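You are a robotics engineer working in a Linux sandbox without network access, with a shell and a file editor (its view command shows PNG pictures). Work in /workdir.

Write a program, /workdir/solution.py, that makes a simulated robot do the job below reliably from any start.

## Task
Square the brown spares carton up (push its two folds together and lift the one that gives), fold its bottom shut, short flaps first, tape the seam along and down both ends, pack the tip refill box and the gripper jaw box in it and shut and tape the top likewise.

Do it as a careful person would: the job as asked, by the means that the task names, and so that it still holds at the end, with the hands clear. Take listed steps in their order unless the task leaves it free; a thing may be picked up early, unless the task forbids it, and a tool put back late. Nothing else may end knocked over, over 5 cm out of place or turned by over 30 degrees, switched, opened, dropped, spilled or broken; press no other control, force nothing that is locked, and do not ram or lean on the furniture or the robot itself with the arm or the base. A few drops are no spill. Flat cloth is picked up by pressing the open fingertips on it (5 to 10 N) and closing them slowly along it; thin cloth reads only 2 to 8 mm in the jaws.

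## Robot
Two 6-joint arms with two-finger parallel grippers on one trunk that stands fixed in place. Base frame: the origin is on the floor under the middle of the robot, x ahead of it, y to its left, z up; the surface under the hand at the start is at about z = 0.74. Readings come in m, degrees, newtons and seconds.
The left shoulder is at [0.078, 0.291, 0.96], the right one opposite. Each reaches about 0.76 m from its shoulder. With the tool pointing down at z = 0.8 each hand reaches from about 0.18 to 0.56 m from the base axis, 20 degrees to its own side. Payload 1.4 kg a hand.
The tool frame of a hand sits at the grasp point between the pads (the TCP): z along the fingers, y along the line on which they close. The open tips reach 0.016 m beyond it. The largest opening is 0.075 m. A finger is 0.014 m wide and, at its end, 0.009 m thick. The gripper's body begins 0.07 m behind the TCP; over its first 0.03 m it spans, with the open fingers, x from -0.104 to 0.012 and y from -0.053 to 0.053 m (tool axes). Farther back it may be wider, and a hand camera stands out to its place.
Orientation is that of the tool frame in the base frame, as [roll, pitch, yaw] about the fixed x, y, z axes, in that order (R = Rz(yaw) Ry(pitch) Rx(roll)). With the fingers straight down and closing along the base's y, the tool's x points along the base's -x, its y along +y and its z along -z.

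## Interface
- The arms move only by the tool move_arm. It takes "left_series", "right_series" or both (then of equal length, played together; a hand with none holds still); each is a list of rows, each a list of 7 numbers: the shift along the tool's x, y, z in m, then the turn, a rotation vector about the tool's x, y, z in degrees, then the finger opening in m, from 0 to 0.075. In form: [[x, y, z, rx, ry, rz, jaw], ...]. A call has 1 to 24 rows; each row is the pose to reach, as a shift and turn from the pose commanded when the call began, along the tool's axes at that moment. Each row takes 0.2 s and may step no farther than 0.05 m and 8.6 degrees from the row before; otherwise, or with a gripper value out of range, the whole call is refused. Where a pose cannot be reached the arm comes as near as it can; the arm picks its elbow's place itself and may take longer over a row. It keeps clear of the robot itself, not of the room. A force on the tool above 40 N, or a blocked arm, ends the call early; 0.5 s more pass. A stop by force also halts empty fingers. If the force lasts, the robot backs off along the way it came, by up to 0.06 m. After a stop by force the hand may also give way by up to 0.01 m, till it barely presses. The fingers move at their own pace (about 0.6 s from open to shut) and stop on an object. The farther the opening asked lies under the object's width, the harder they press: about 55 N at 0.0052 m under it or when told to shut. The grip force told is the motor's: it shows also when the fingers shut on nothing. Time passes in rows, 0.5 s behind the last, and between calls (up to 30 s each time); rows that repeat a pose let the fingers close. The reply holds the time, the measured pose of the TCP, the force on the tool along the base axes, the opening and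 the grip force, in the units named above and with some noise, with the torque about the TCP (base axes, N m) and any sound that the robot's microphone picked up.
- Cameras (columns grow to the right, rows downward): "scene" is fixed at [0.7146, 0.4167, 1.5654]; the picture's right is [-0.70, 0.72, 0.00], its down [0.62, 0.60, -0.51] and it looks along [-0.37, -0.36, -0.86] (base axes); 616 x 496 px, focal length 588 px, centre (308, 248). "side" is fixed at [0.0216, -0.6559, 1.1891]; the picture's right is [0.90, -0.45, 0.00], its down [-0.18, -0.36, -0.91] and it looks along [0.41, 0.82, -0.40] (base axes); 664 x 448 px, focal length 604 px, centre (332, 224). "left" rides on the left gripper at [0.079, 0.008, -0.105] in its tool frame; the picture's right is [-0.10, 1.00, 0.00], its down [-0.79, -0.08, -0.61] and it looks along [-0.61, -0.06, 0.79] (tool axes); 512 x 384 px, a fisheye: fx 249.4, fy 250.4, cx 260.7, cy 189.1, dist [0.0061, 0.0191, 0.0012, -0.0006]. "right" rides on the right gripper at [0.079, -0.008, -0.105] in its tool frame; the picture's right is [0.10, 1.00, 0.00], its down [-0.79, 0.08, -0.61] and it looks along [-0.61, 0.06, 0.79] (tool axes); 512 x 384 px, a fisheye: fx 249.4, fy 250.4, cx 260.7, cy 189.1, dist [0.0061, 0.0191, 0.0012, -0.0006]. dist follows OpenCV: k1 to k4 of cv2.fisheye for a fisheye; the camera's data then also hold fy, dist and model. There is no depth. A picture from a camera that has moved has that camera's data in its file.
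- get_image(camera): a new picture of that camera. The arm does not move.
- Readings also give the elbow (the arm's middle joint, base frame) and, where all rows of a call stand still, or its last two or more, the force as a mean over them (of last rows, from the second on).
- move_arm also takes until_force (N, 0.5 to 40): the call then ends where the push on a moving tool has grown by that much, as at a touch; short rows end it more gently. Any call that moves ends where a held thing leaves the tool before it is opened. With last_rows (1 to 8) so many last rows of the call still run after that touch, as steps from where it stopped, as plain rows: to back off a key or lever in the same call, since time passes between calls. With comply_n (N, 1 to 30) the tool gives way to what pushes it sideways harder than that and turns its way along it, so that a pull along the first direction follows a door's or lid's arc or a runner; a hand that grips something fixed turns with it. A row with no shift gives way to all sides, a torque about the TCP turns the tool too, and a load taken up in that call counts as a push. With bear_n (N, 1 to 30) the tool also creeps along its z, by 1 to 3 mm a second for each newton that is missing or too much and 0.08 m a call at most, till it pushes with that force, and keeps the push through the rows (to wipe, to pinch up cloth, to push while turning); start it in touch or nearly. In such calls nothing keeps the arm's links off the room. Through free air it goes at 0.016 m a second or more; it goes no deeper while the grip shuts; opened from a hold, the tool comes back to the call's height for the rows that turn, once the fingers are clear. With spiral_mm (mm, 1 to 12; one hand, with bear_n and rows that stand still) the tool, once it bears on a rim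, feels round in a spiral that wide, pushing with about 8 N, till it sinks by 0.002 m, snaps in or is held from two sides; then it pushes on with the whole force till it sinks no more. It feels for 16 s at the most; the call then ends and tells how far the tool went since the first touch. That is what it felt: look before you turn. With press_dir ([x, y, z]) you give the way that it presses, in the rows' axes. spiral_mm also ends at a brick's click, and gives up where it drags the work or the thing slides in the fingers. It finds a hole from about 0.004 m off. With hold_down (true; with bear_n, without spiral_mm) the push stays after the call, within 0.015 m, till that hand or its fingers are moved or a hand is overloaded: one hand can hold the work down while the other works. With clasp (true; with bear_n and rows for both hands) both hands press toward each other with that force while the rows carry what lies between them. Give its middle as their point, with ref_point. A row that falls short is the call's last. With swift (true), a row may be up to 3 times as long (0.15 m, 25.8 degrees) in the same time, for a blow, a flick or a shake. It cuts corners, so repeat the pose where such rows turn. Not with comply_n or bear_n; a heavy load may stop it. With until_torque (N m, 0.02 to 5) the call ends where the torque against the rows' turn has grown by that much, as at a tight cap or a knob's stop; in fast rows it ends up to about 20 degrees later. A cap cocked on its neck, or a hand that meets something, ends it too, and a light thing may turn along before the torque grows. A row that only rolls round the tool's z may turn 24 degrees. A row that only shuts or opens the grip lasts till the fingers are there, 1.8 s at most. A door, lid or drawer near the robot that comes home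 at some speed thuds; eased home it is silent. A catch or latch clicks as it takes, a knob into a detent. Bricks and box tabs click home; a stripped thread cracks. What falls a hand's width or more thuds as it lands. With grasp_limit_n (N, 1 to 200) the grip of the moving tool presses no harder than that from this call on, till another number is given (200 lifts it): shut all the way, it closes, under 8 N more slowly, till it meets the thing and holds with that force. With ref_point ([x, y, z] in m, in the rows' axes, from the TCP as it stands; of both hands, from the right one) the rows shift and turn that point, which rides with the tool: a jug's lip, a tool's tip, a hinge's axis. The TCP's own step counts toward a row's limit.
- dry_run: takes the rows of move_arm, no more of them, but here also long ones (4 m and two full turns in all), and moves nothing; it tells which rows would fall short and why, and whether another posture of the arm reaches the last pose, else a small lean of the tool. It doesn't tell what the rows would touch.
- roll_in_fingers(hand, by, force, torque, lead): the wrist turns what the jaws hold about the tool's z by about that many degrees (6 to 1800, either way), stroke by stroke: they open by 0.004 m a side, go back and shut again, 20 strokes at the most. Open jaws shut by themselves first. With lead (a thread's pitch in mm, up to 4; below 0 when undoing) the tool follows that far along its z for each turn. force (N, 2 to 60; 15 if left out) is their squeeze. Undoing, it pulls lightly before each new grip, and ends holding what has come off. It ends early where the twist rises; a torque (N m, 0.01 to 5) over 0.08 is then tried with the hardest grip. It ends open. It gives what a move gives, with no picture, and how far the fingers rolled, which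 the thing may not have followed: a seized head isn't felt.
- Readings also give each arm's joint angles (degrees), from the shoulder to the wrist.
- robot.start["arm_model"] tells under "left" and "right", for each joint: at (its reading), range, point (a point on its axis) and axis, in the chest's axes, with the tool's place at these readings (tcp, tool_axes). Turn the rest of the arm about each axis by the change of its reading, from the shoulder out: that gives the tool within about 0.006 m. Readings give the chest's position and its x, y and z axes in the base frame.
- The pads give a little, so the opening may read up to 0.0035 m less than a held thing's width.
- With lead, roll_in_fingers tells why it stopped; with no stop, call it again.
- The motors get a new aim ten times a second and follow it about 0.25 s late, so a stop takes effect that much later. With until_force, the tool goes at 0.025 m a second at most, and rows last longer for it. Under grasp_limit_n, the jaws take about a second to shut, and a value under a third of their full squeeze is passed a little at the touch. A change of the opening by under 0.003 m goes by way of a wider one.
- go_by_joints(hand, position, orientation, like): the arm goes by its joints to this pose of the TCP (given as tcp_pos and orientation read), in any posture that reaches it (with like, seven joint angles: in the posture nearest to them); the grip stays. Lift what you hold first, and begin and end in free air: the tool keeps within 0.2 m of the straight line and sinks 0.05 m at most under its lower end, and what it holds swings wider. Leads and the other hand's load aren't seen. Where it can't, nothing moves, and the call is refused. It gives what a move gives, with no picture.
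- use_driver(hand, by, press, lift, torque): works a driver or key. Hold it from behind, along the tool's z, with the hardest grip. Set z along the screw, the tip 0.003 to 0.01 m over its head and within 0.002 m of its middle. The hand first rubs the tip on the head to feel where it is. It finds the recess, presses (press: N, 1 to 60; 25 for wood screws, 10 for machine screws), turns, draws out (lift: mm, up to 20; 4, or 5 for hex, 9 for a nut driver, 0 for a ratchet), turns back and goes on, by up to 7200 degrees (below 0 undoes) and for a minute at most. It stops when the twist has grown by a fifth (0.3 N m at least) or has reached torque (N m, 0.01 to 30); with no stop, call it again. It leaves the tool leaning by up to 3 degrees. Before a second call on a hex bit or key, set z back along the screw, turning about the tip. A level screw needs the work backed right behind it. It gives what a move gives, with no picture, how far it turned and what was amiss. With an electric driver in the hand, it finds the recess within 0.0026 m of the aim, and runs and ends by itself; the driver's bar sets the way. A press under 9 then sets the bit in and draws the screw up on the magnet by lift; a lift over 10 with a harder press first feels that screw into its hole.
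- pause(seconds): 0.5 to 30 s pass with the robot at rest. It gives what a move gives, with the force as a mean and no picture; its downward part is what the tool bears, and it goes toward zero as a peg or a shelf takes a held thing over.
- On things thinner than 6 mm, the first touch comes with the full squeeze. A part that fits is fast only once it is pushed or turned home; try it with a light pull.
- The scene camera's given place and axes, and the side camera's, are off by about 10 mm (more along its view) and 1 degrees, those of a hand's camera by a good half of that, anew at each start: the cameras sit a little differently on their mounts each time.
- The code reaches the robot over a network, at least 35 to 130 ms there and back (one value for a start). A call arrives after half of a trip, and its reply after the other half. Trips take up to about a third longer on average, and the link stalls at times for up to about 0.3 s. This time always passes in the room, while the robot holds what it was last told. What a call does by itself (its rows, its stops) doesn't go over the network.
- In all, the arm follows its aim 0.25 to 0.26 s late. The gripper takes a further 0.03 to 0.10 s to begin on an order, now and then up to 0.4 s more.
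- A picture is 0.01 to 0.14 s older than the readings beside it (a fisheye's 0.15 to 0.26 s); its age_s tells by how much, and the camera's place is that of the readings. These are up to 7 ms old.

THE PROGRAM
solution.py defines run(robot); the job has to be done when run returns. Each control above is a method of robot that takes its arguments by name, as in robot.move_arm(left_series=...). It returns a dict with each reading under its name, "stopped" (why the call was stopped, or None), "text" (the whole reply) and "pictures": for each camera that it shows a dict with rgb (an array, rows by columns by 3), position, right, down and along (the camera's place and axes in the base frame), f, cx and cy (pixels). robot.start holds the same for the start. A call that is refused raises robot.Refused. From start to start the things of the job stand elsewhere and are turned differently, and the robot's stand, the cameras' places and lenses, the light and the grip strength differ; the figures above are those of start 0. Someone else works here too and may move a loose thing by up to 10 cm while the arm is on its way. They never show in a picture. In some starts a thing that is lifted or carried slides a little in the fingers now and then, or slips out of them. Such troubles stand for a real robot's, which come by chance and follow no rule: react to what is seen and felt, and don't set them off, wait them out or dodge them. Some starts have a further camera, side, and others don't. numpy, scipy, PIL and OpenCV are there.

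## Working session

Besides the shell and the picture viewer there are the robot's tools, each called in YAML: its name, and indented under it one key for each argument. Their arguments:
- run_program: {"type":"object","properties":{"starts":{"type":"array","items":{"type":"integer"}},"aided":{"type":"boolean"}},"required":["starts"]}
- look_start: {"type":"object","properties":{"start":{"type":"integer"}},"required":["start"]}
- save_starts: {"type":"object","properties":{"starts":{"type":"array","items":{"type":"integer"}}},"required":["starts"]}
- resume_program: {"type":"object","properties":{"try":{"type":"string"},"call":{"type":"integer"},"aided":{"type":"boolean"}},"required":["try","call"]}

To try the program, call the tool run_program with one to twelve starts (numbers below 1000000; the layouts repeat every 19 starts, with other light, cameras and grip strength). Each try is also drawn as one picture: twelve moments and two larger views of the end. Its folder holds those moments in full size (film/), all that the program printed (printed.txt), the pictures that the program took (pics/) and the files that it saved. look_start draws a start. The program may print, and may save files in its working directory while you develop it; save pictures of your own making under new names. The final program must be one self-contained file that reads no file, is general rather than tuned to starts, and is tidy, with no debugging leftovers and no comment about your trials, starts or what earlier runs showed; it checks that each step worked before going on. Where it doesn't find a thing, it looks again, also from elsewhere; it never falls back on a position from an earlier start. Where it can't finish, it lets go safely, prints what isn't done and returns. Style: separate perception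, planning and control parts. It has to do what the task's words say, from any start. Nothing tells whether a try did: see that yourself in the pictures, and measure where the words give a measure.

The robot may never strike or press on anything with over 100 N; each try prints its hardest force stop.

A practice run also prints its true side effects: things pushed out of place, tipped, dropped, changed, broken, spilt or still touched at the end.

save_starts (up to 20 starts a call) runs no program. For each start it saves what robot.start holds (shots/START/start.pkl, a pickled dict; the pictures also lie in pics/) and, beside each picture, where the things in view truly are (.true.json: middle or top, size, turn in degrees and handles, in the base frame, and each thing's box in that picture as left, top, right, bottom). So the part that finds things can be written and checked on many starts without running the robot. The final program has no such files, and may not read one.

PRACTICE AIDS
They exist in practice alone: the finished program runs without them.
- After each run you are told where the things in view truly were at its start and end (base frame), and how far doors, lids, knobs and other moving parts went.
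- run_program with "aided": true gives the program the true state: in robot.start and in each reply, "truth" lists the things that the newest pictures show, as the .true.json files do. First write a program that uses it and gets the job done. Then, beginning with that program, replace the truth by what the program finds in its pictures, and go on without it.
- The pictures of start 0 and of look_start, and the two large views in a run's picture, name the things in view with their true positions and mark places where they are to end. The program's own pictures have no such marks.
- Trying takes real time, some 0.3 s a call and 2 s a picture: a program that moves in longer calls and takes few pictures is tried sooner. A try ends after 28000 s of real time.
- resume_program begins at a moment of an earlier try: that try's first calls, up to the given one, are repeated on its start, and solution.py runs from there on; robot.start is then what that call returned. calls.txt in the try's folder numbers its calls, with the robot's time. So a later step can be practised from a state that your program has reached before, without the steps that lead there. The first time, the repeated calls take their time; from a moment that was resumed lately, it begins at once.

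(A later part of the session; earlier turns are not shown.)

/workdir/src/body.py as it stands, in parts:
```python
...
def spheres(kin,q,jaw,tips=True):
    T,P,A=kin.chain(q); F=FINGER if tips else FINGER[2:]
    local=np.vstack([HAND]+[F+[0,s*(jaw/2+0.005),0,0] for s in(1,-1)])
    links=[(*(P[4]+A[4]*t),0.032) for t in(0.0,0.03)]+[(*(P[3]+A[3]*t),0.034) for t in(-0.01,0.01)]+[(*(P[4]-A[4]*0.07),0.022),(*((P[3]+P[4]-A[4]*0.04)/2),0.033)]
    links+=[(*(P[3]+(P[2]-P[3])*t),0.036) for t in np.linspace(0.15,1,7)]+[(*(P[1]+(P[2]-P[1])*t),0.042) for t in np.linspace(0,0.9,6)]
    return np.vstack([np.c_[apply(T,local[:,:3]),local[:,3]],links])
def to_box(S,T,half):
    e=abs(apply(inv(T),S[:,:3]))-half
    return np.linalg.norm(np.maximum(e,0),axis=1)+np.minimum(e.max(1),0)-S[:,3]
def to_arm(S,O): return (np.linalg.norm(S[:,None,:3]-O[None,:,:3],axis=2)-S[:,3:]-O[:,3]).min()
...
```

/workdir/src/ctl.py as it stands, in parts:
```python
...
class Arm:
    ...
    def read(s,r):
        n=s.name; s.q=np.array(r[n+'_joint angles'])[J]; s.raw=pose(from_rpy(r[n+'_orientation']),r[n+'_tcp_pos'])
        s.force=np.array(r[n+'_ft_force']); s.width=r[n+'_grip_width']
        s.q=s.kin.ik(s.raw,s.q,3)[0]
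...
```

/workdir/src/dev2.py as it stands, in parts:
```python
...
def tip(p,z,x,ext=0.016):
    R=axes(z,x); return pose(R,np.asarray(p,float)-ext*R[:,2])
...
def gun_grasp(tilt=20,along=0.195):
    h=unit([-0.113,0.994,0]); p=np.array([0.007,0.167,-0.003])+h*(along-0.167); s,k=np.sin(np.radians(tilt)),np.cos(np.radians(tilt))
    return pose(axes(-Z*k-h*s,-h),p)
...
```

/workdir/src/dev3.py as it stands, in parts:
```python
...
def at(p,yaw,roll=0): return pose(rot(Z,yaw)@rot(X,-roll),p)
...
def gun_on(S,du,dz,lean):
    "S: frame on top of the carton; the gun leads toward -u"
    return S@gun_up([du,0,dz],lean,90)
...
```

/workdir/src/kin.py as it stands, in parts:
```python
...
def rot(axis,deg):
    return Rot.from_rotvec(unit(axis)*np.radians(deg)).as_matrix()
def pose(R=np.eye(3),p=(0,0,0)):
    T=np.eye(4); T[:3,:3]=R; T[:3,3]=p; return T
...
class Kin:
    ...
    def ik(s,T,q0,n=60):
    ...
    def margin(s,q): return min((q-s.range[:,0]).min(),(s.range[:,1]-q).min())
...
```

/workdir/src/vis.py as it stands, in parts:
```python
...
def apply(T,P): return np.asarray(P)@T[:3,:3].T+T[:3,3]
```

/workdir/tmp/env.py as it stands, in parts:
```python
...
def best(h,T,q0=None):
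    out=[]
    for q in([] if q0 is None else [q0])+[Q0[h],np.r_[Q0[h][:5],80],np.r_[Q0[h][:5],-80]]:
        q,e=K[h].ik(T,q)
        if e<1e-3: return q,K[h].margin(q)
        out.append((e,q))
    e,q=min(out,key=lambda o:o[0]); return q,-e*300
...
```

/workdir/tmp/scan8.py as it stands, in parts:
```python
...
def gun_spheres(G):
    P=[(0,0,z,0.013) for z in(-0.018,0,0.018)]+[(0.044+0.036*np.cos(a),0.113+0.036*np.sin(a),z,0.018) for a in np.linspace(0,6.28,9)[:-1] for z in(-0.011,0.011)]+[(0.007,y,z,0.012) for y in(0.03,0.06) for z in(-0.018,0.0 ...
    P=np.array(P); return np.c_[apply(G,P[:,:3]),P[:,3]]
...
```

```bash
cd /workdir; cat > tmp/scan11.py <<'E'
exec(open('/workdir/tmp/scan8.py').read().split('for cx,cy')[0])
POLE=np.array([(-0.035,0,z,0.03) for z in np.arange(0.87,1.4,0.03)])
for tilt in(8,-5):
 g=gun_grasp(tilt,0.19)
 for cx,cy,yaw in((0.40,-0.03,-35),(0.42,-0.03,-30),(0.40,-0.03,-30),(0.41,0.0,-25),(0.41,-0.06,-35),(0.41,-0.08,-40)):
  for top in(0.916,0.849):
    S=at([cx,cy,top],yaw); u,v=S[:3,0],S[:3,1]
    poses=[gun_on(S,*p) for p in((0.15,-0.05,-12),(0.12,0.03,-12),(-0.10,0.0125,40),(-0.135,-0.01,50),(-0.13,-0.055,50))]
    sol=[best('right',G@g) for G in poses]; obst=[np.vstack([spheres(K['right'],q,0.02),gun_spheres(G)]) for (q,m),G in zip(sol,poses)]
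    plate=min(to_box(np.vstack([o[:len(o)-29-6],o[-29:]]),pose(p=[0.0,0,0.82]),np.array([0.165,0.45,0.04])).min() for o in obst); pole=min(to_arm(o,POLE) for o in obst)
    res=[]
    for du in(-0.03,0,0.03):
      for dv in(0.02,0.04):
        for tv in(0.3,0.6):
          for tu in(0,0.3):
              T=tip(apply(S,[du,dv,0.008]),-Z-tv*v+tu*u,rot(Z,-30)@-u,0.012); q,e=K['left'].ik(T,[-20,30,70,50,90,0],25); m=K['left'].margin(q)
              if e>1e-3 or m<10 or q[2]<55: continue
              Sp=spheres(K['left'],q,0); res.append((min(to_arm(Sp,o) for o in obst[2:]),du,dv,tv,tu,round(m),round(q[2])))
    res.sort(reverse=True); r2=[r for r in res if r[2]==0.02]
    print(tilt,cx,cy,yaw,top,[round(m) for q,m in sol],[round(q[2]) for q,m in sol],f'plate{1000*plate:.0f} pole{1000*pole:.0f}',[(round(1000*r[0]),*r[1:]) for r in res[:1]+r2[:1]])
E
time python3 tmp/scan11.py
```

```text
8 0.4 -0.03 -35 0.916 [37, 39, 43, 43, 33] [103, 95, 132, 131, 136] plate68 pole8 [(27, -0.03, 0.04, 0.6, 0.3, 30, 75), (22, 0, 0.02, 0.6, 0.3, 27, 64)]
8 0.4 -0.03 -35 0.849 [37, 39, 34, 28, 16] [111, 108, 141, 137, 139] plate1 pole8 [(30, 0, 0.04, 0.6, 0.3, 39, 74), (27, 0, 0.02, 0.6, 0.3, 41, 76)]
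8 0.42 -0.03 -30 0.916 [32, 35, 39, 36, 31] [90, 83, 136, 139, 144] plate69 pole21 [(49, 0, 0.04, 0.6, 0.3, 26, 60), (42, 0, 0.02, 0.6, 0.3, 28, 61)]
8 0.42 -0.03 -30 0.849 [32, 35, 29, 24, 11] [99, 96, 146, 145, 147] plate3 pole21 [(52, 0.03, 0.04, 0.6, 0.3, 34, 58), (46, 0.03, 0.02, 0.6, 0.3, 36, 59)]
8 0.4 -0.03 -30 0.916 [33, 35, 38, 36, 31] [97, 89, 137, 139, 144] plate68 pole1 [(49, 0, 0.04, 0.6, 0.3, 31, 69), (42, 0, 0.02, 0.6, 0.3, 32, 69)]
8 0.4 -0.03 -30 0.849 [33, 35, 28, 25, 12] [105, 102, 147, 145, 147] plate1 pole1 [(58, 0.03, 0.04, 0.6, 0.3, 39, 67), (52, 0.03, 0.02, 0.6, 0.3, 40, 68)]
8 0.41 0.0 -25 0.916 [32, 34, 39, 36, 30] [86, 78, 136, 139, 144] plate68 pole11 [(61, 0.03, 0.04, 0.6, 0.3, 29, 63), (54, 0.03, 0.02, 0.6, 0.3, 30, 63)]
8 0.41 0.0 -25 0.849 [32, 34, 29, 24, 11] [94, 92, 146, 145, 147] plate1 pole11 [(63, 0.03, 0.04, 0.6, 0.3, 43, 74), (58, 0.03, 0.02, 0.6, 0.3, 44, 75)]
8 0.41 -0.06 -35 0.916 [33, 35, 38, 37, 31] [100, 92, 137, 138, 144] plate68 pole14 [(28, -0.03, 0.04, 0.6, 0.3, 28, 66), (18, -0.03, 0.02, 0.6, 0.3, 30, 67)]
8 0.41 -0.06 -35 0.849 [33, 35, 28, 25, 12] [108, 105, 147, 144, 146] plate1 pole14 [(47, 0, 0.04, 0.6, 0.3, 36, 64), (42, 0, 0.02, 0.6, 0.3, 38, 65)]
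8 0.41 -0.08 -40 0.916 [34, 37, 39, 39, 33] [106, 98, 136, 136, 141] plate69 pole20 [(17, -0.03, 0.02, 0.6, 0.3, 23, 56), (17, -0.03, 0.02, 0.6, 0.3, 23, 56)]
8 0.41 -0.08 -40 0.849 [34, 37, 29, 27, 14] [114, 110, 146, 142, 144] plate2 pole20 [(28, -0.03, 0.04, 0.6, 0.3, 35, 67), (18, -0.03, 0.02, 0.6, 0.3, 37, 69)]
-5 0.4 -0.03 -35 0.916 [34, 39, 33, 26, 13] [114, 110, 142, 141, 145] plate56 pole24 [(27, -0.03, 0.04, 0.6, 0.3, 30, 75), (22, 0, 0.02, 0.6, 0.3, 27, 64)]
-5 0.4 -0.03 -35 0.849 [20, 36, 19, 7, -8] [118, 119, 150, 145, 146] plate-6 pole25 [(30, 0, 0.04, 0.6, 0.3, 39, 74), (27, 0, 0.02, 0.6, 0.3, 41, 76)]
-5 0.42 -0.03 -30 0.916 [32, 35, 29, 26, 11] [102, 99, 146, 148, 152] plate63 pole49 [(49, 0, 0.04, 0.6, 0.3, 26, 60), (42, 0, 0.02, 0.6, 0.3, 28, 61)]
-5 0.42 -0.03 -30 0.849 [24, 35, 19, 4, -16] [106, 108, 154, 152, 153] plate-20 pole50 [(52, 0.03, 0.04, 0.6, 0.3, 34, 58), (46, 0.03, 0.02, 0.6, 0.3, 36, 59)]
-5 0.4 -0.03 -30 0.916 [32, 35, 28, 25, 11] [108, 104, 147, 148, 152] plate56 pole30 [(49, 0, 0.04, 0.6, 0.3, 31, 69), (42, 0, 0.02, 0.6, 0.3, 32, 69)]
-5 0.4 -0.03 -30 0.849 [22, 35, 19, 4, -16] [112, 113, 155, 152, 153] plate-20 pole31 [(58, 0.03, 0.04, 0.6, 0.3, 39, 67), (52, 0.03, 0.02, 0.6, 0.3, 40, 68)]
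-5 0.41 0.0 -25 0.916 [32, 34, 29, 26, 11] [97, 95, 146, 148, 152] plate59 pole42 [(61, 0.03, 0.04, 0.6, 0.3, 29, 63), (54, 0.03, 0.02, 0.6, 0.3, 30, 63)]
-5 0.41 0.0 -25 0.849 [26, 34, 19, 4, -17] [102, 104, 154, 152, 153] plate-20 pole42 [(63, 0.03, 0.04, 0.6, 0.3, 43, 74), (58, 0.03, 0.02, 0.6, 0.3, 44, 75)]
-5 0.41 -0.06 -35 0.916 [33, 35, 27, 25, 11] [111, 108, 148, 148, 152] plate59 pole40 [(28, -0.03, 0.04, 0.6, 0.3, 28, 66), (18, -0.03, 0.02, 0.6, 0.3, 30, 67)]
-5 0.41 -0.06 -35 0.849 [20, 35, 19, 4, -16] [116, 117, 156, 152, 153] plate-19 pole41 [(47, 0, 0.04, 0.6, 0.3, 36, 64), (42, 0, 0.02, 0.6, 0.3, 38, 65)]
-5 0.41 -0.08 -40 0.916 [32, 36, 29, 25, 11] [117, 113, 146, 146, 150] plate61 pole41 [(17, -0.03, 0.02, 0.6, 0.3, 23, 56), (17, -0.03, 0.02, 0.6, 0.3, 23, 56)]
-5 0.41 -0.08 -40 0.849 [18, 34, 18, 4, -14] [121, 122, 155, 150, 151] plate-15 pole41 [(28, -0.03, 0.04, 0.6, 0.3, 35, 67), (18, -0.03, 0.02, 0.6, 0.3, 37, 69)]
real	0m5.861s
user	0m6.014s
sys	0m0.048s
```

```bash
cd /workdir; ls; wc -l src/*.py
```

```text
cal.py
cal2.py
exp1.py
exp10.py
exp11.py
exp12.py
exp13.py
exp14.py
exp15.py
exp16.py
exp17.py
exp18.py
exp19.py
exp2.py
exp20.py
exp21.py
exp22.py
exp23.py
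exp24.py
exp2_sq.py
exp3.py
exp4.py
exp5.py
exp6.py
exp7.py
exp8.py
exp9.py
exp9_pop.py
fitf.py
fitk.py
lg.py
mk.sh
mock.py
pics
runs
sh.py
shots
solution.py
src
start0
tmp
util.py
   19 src/body.py
   95 src/ctl.py
   93 src/dev.py
   70 src/dev2.py
  112 src/dev3.py
   49 src/kin.py
   22 src/model.py
   30 src/vis.py
  490 total
```

```bash
cd /workdir; cat src/dev3.py; cat exp24.py
```

```text
X=np.array([1.,0,0])
def flat_frame(C):
    u=unit(C.T[:3,0]*[1,1,0]); c=apply(C.T,C.side('front')[0]); c[2]=TABLE; return pose(np.c_[u,np.cross(Z,u),Z],c)
def H(A,tilt,sg,du,z,dv=0):
    s,k=np.sin(np.radians(tilt)),np.cos(np.radians(tilt))
    return A@tip(np.array([du,dv,z])-sg*(X*k+sg*Z*s)*0.009,sg*X*s-Z*k,[0,-1,0])
def setup(robot,i=1):
    d=Dev(robot); d.arm['left'].offset,d.arm['right'].offset=map(np.array,OFFSETS[i])
    if d.last['t']==0:
        for a in d.arm.values(): a.aim=a.T
    return d
def at(p,yaw,roll=0): return pose(rot(Z,yaw)@rot(X,-roll),p)
def clasp(A,g,N,rho=48,beta=30,jaw=0.05):
    r=rot(X,rho)@-Z; b=np.radians(beta)
    return [W(A@tip(-n*(0.109+g),n*np.cos(b)+r*np.sin(b),n*np.sin(b)-r*np.cos(b)),N*A[:3,:3]@n,jaw) for n in(X,-X)]
def both(d,ws,**k): return d.go([w[0] for w in ws],[w[1] for w in ws],**k)
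def yaw_of(C): return np.degrees(np.arctan2(C.T[1,0],C.T[0,0]))
Y=np.array([0,1.,0])
def stand(C):
    "frame on the carton's axis at the height of the upper long hinges"
    return at(C.T[:3,3]+Z*0.0507,yaw_of(C))
def on_short(S,n,deg,r,tilt=38,off=0.0):
    a=np.radians(deg); t=np.radians(tilt); d=Z*np.cos(a)+n*np.sin(a); o=-n*np.cos(a)+Z*np.sin(a)
    return S@tip(-n*0.105-Z*0.0039+d*r+o*(0.0039+0.005+off),n*np.sin(t)-Z*np.cos(t),-n,0.010)
def on_long(S,n,deg,r,du,lean,side,off=0.0):
    "n: inward direction; hand leans out along the seam by side and across it by lean"
    a=np.radians(deg); d=Z*np.cos(a)+n*np.sin(a); o=-n*np.cos(a)+Z*np.sin(a); k=np.sign(du)
    return S@tip(X*du-n*0.07+d*r+o*(0.0039+0.006+off),-Z+n*np.tan(np.radians(lean))-k*X*np.tan(np.radians(side)),k*X,0.010)
def gun_on(S,du,dz,lean):
    "S: frame on top of the carton; the gun leads toward -u"
    return S@gun_up([du,0,dz],lean,90)
def slant(p,out,tilt,ext=0.010):
    "finger end at p, hand leaning toward out by tilt, camera outermost"
    out=unit(out); t=np.radians(tilt); return tip(p,-out*np.sin(t)-Z*np.cos(t),out,ext)
def long_point(S,n,deg,r,du=0,off=0):
    a=np.radians(deg); return apply(S,X*du-n*0.07+(Z*np.cos(a)+n*np.sin(a))*r+(Z*np.sin(a)-n*np.cos(a))*(0.0039+0.006+off))
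def hold_both(S,deg,du=-0.05,r=0.047,tilt=48,off=0):
    a=np.radians(deg); v=0.07-r*np.sin(a)+0.008*np.cos(a)
    return slant(apply(S,[du,0,r*np.cos(a)+0.009*np.sin(a)+off]),-S[:3,0],tilt),2*v-0.009
def turn_to(d,S,S1,depth=0.025,N=5):
    def P(S,g,N,dz=0):
        return [W(slant(apply(S,[k*(0.109+0.006+g),0,dz-depth]),unit([-0.1,-k,0])+0.35*k*S[:3,0],50),-k*N*S[:3,0],0) for k in(-1,1)]
    d.go(*P(S,0.03,0,0.06),joints=True); d.go(*P(S,0.02,0)); d.go(*P(S,0,0),speed=0.04); d.go(*P(S,0,N),speed=0.04)
    both(d,[P(between(S,S1,f),0,N) for f in np.linspace(0,1,5)[1:]],speed=0.07,turn=3); d.go(*P(S1,0,0),speed=0.04); both(d,[P(S1,0.03,0),P(S1,0.03,0,0.08)],speed=0.1)
def flap_push(S,n,deg,N): a=np.radians(deg); return N*(S[:3,:3]@(n*np.cos(a)-Z*np.sin(a)))
import os
MOCK=os.getcwd()=='/tmp/mock'
_see=see
def see(d,tag='',cam='scene',expect=None):
    if not MOCK: return _see(d,tag,cam)
    if expect is not None: d.mem['C']=(expect,90.,{})
    return Carton(*d.mem['C']) if 'C' in d.mem else _see(d,tag,cam)
def true_gun(d,g):
    t=tr(d.last).get('blue tape gun'); G=d.arm['right'].T@inv(g)
    if t is None or MOCK: return G
    a=G[:3,:3]@[-0.03,0.09,0]; b=np.array(t['handles'][0])-t['centre']; R=Rot.align_vectors([unit(b)],[unit(a)])[0].as_matrix()@G[:3,:3]
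    return pose(R,np.array(t['centre'])-R@[0.031,0.147,0])
def gshow(d,g,C,tag=''):
    S=shift(stand(C),0.0039*Z); out=[]
    for G in(true_gun(d,g),d.arm['right'].T@inv(g)):
        A=inv(S)@G; out.append(f"{np.round(1000*A[:3,3]).astype(int)} lean{np.degrees(np.arctan2(-A[0,1],A[2,1])):.0f} side{np.degrees(np.arcsin(A[1,1])):.0f}")
    print(tag,'gun',*out,'F',np.round(d.arm['right'].force@S[:3,:3],1))
def long_flaps(d,C,expect=None):
    L,R=d.arm['left'],d.arm['right']; S=stand(C); u,v=S[:3,0],S[:3,1]
    left=lambda p,jaw,F=(0,0,0):W(slant(apply(S,p),-u,50),F,jaw)
    front=lambda a,N,off=0,r=0.052:W(slant(long_point(S,Y,a,r,-0.055,off),-v,57),flap_push(S,Y,a,N),0)
    cos=lambda a:np.cos(np.radians(a))
    d.go(left([-0.15,0.058,0.10],0.065),W(shift(front(0,0,0.04).T,0.06*Z)),joints=True)
    d.go(left([-0.06,0.058,0.09],0.065),front(0,0,0.02)); d.go(left([-0.06,0.058,0.003],0.065),speed=0.08); d.settle(*HANDS); d.go(left([-0.06,0.0475,0.003],0.053),front(0,0,0.0),speed=0.04)
    T=L.aim; a=(0,15,30,45,60,75,88)
    d.go([W(T,-v*6*cos(b)) for b in a],[front(b,6) for b in a],speed=0.04)
    d.pause(4); d.go([W(T,-v*3*cos(b)) for b in (70,50)]+[T],[front(70,3),front(50,0),front(45,0,0.02)],speed=0.06)
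    d.go([left([-0.06,0.055,0.003],0.065),left([-0.06,0.055,0.095],0.065)]); C=see(d,'one','side'); S=stand(C); u,v=S[:3,0],S[:3,1]
    back=lambda a,N,off=0,r=0.052:W(slant(long_point(S,-Y,a,r,-0.03,off+0.004*cos(a)),-u+0.9*v,50),flap_push(S,-Y,a,N),0)
    brace=lambda g,N:W(slant(apply(S,[-0.03,-0.08-g,-0.012]),-v,57),N*v)
    d.go([back(0,0,0.02,0.1),back(0,0,0.015)],[brace(0.04,0),brace(0.015,0)]); d.settle(*HANDS); d.go(back(0,0),brace(0,0),speed=0.04)
    d.go([back(b,6) for b in a],[brace(0,6*cos(b)) for b in a],speed=0.04)
    d.pause(4); d.go([back(70,3),back(50,0),back(45,0,0.03)],[brace(0,1),brace(0,0),brace(0.04,0)],speed=0.06)
    d.go(right=[shift(R.aim,[0,-0.08,0.05]),slant([0.33,-0.27,1.0],-Y,10)]); C=see(d,'two','side'); S=stand(C)
    T,j=hold_both(S,50,-0.06,tilt=25,off=0.03); d.go(W(T,jaw=j)); d.settle('left')
    d.go([W(T,-15*Z*np.sin(np.radians(a))*(a>50),j) for a in(50,60,70,80,90) for T,j in[hold_both(S,a,-0.06,tilt=25)]],speed=0.04); d.show('left'); return see(d,'held')
def fetch_gun(d,G):
    R=d.arm['right']; g=gun_grasp(8); d.mem['G']=G
    d.go(right=W(shift(G@g,0.1*Z),jaw=0.05),joints=True); d.go(right=G@g,speed=0.08); d.settle('right')
    d.go(right=W(jaw=0.0),rows=5); R.load=(4.3,apply(inv(g),[0.035,0.125,0])); d.go(right=shift(G@g,[0.0,-0.03,0.12])); return g
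def tape(d,C,g):
    L,R=d.arm['left'],d.arm['right']; S=shift(stand(C),0.0039*Z); u,v=S[:3,0],S[:3,1]
    def U(du,dz,lean,F=(0,0,0)): return W(gun_on(S,du,dz,lean)@g,S[:3,:3]@F,at=inv(g)[:3,3])
    def look(tag,cam='side'): C=see(d,tag,cam); gshow(d,g,C); return C
    d.go(right=U(0.18,0.03,-15),joints=True); d.go(right=U(0.165,0.02,-15),speed=0.04); C=look('ready','scene'); d.pic('left')
    g=inv(true_gun(d,g))@R.T; d.mem['g']=g; print(g[:3].round(4).tolist())
    d.go(right=[U(0.15,-0.02,-15),U(0.145,-0.05,-15)],speed=0.06)
    d.go(right=[U(0.1215,-0.05,-15),U(0.1215,-0.05,-15,[-5.5,0,0])],speed=0.04,hold=3); look('pressed','left')
    d.go(right=U(0.1215,-0.012,-15,[-5.5,0,1]),speed=0.03); look('up','left')
    d.go(right=[U(0.1215,-0.008,-15,[-2,0,1]),U(0.1215,0.02,-15,[0,0,1]),U(0.10,0.02,-15),U(0.098,0.0125,-15,[-1,0,-8])],speed=0.04); look('top','left')
    d.go(right=U(0.03,0.0125,-10,[-1.5,0,-8]),speed=0.04); look('mid','left')
    hold=lambda du,dv,dz,N=0:W(tip(apply(S,[du,dv,0.008+dz]),-Z-0.6*v+0.2*u,rot(Z,-30)@-u,0.012),-N*Z,0)
    d.go(W(L.aim),speed=0.04); d.go([shift(L.aim,0.03*Z-0.01*u),shift(L.aim,0.12*v+0.05*Z-0.01*u)]); d.go(hold(-0.02,0.13,0.04),joints=True)
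    d.go(right=[U(-0.04,0.0125,12,[-1.5,0,-8]),U(-0.09,0.0125,33,[-1.5,0,-8])],speed=0.04); look('-90','scene')
    d.go([hold(0.03,0.04,0.025),hold(0.03,0.02,0)],speed=0.08); d.go(hold(0.03,0.02,0,15),speed=0.04); d.show('left')
    d.go(right=[U(-0.098,0.0125,33,[-1.5,0,-7]),U(-0.10,0.0125,33,[-1,0,-1]),U(-0.13,0.01,33,[-1,0,0]),U(-0.135,-0.016,33)],speed=0.04); look('round')
    d.go(right=[U(-0.1215,-0.016,33),U(-0.1215,-0.016,33,[5.5,0,0])],speed=0.04,hold=2); look('wall')
    d.go(right=U(-0.1215,-0.052,33,[5.5,0,-1]),speed=0.03); look('down')
    d.go(right=[U(-0.1215,-0.052,33),U(-0.135,-0.048,33)],speed=0.04); look('off')
    for lean in(10,-5,-15):
        d.go(right=U(-0.15,-0.035,lean),speed=0.06); snap='snap' in d.log[-1]['text']; look(lean)
        if snap: break
    d.go(right=U(-0.17,0.06,0)); d.pic('side','scene')
def pinch_turn(d,S,S1):
    P=lambda S,dz,jaw:W(slant(apply(S,[-0.04,0.072,0.048+dz]),-S[:3,0],35),jaw=jaw)
    d.go(P(S,0.05,0.05),slant([0.3,-0.25,1.02],-Y,30),joints=True); d.go(P(S,0,0.05),speed=0.08); d.settle('left'); d.go(P(S,0,0),rows=5); d.show('left')
    d.go([P(between(S,S1,f),0,0) for f in np.linspace(0,1,6)[1:]],speed=0.08,turn=4); d.settle('left'); d.go(P(S1,0,0.05),rows=4); d.go(P(S1,0.05,0.05))
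RESUME='027_start1'
def run(robot):
    d=setup(robot); L,R=d.arm['left'],d.arm['right']
    C=see(d,'stand',None); S=stand(C)
    pinch_turn(d,S,at([0.385,0.0,S[2,3]],-25)); C=see(d,'turned',expect=at([0.385,0.0,0.861],-25,90))
    C=long_flaps(d,C)
    g=fetch_gun(d,pose(p=np.array([0.38,-0.329,0.769])+[-0.031,-0.147,0]))
    tape(d,C,g)
```

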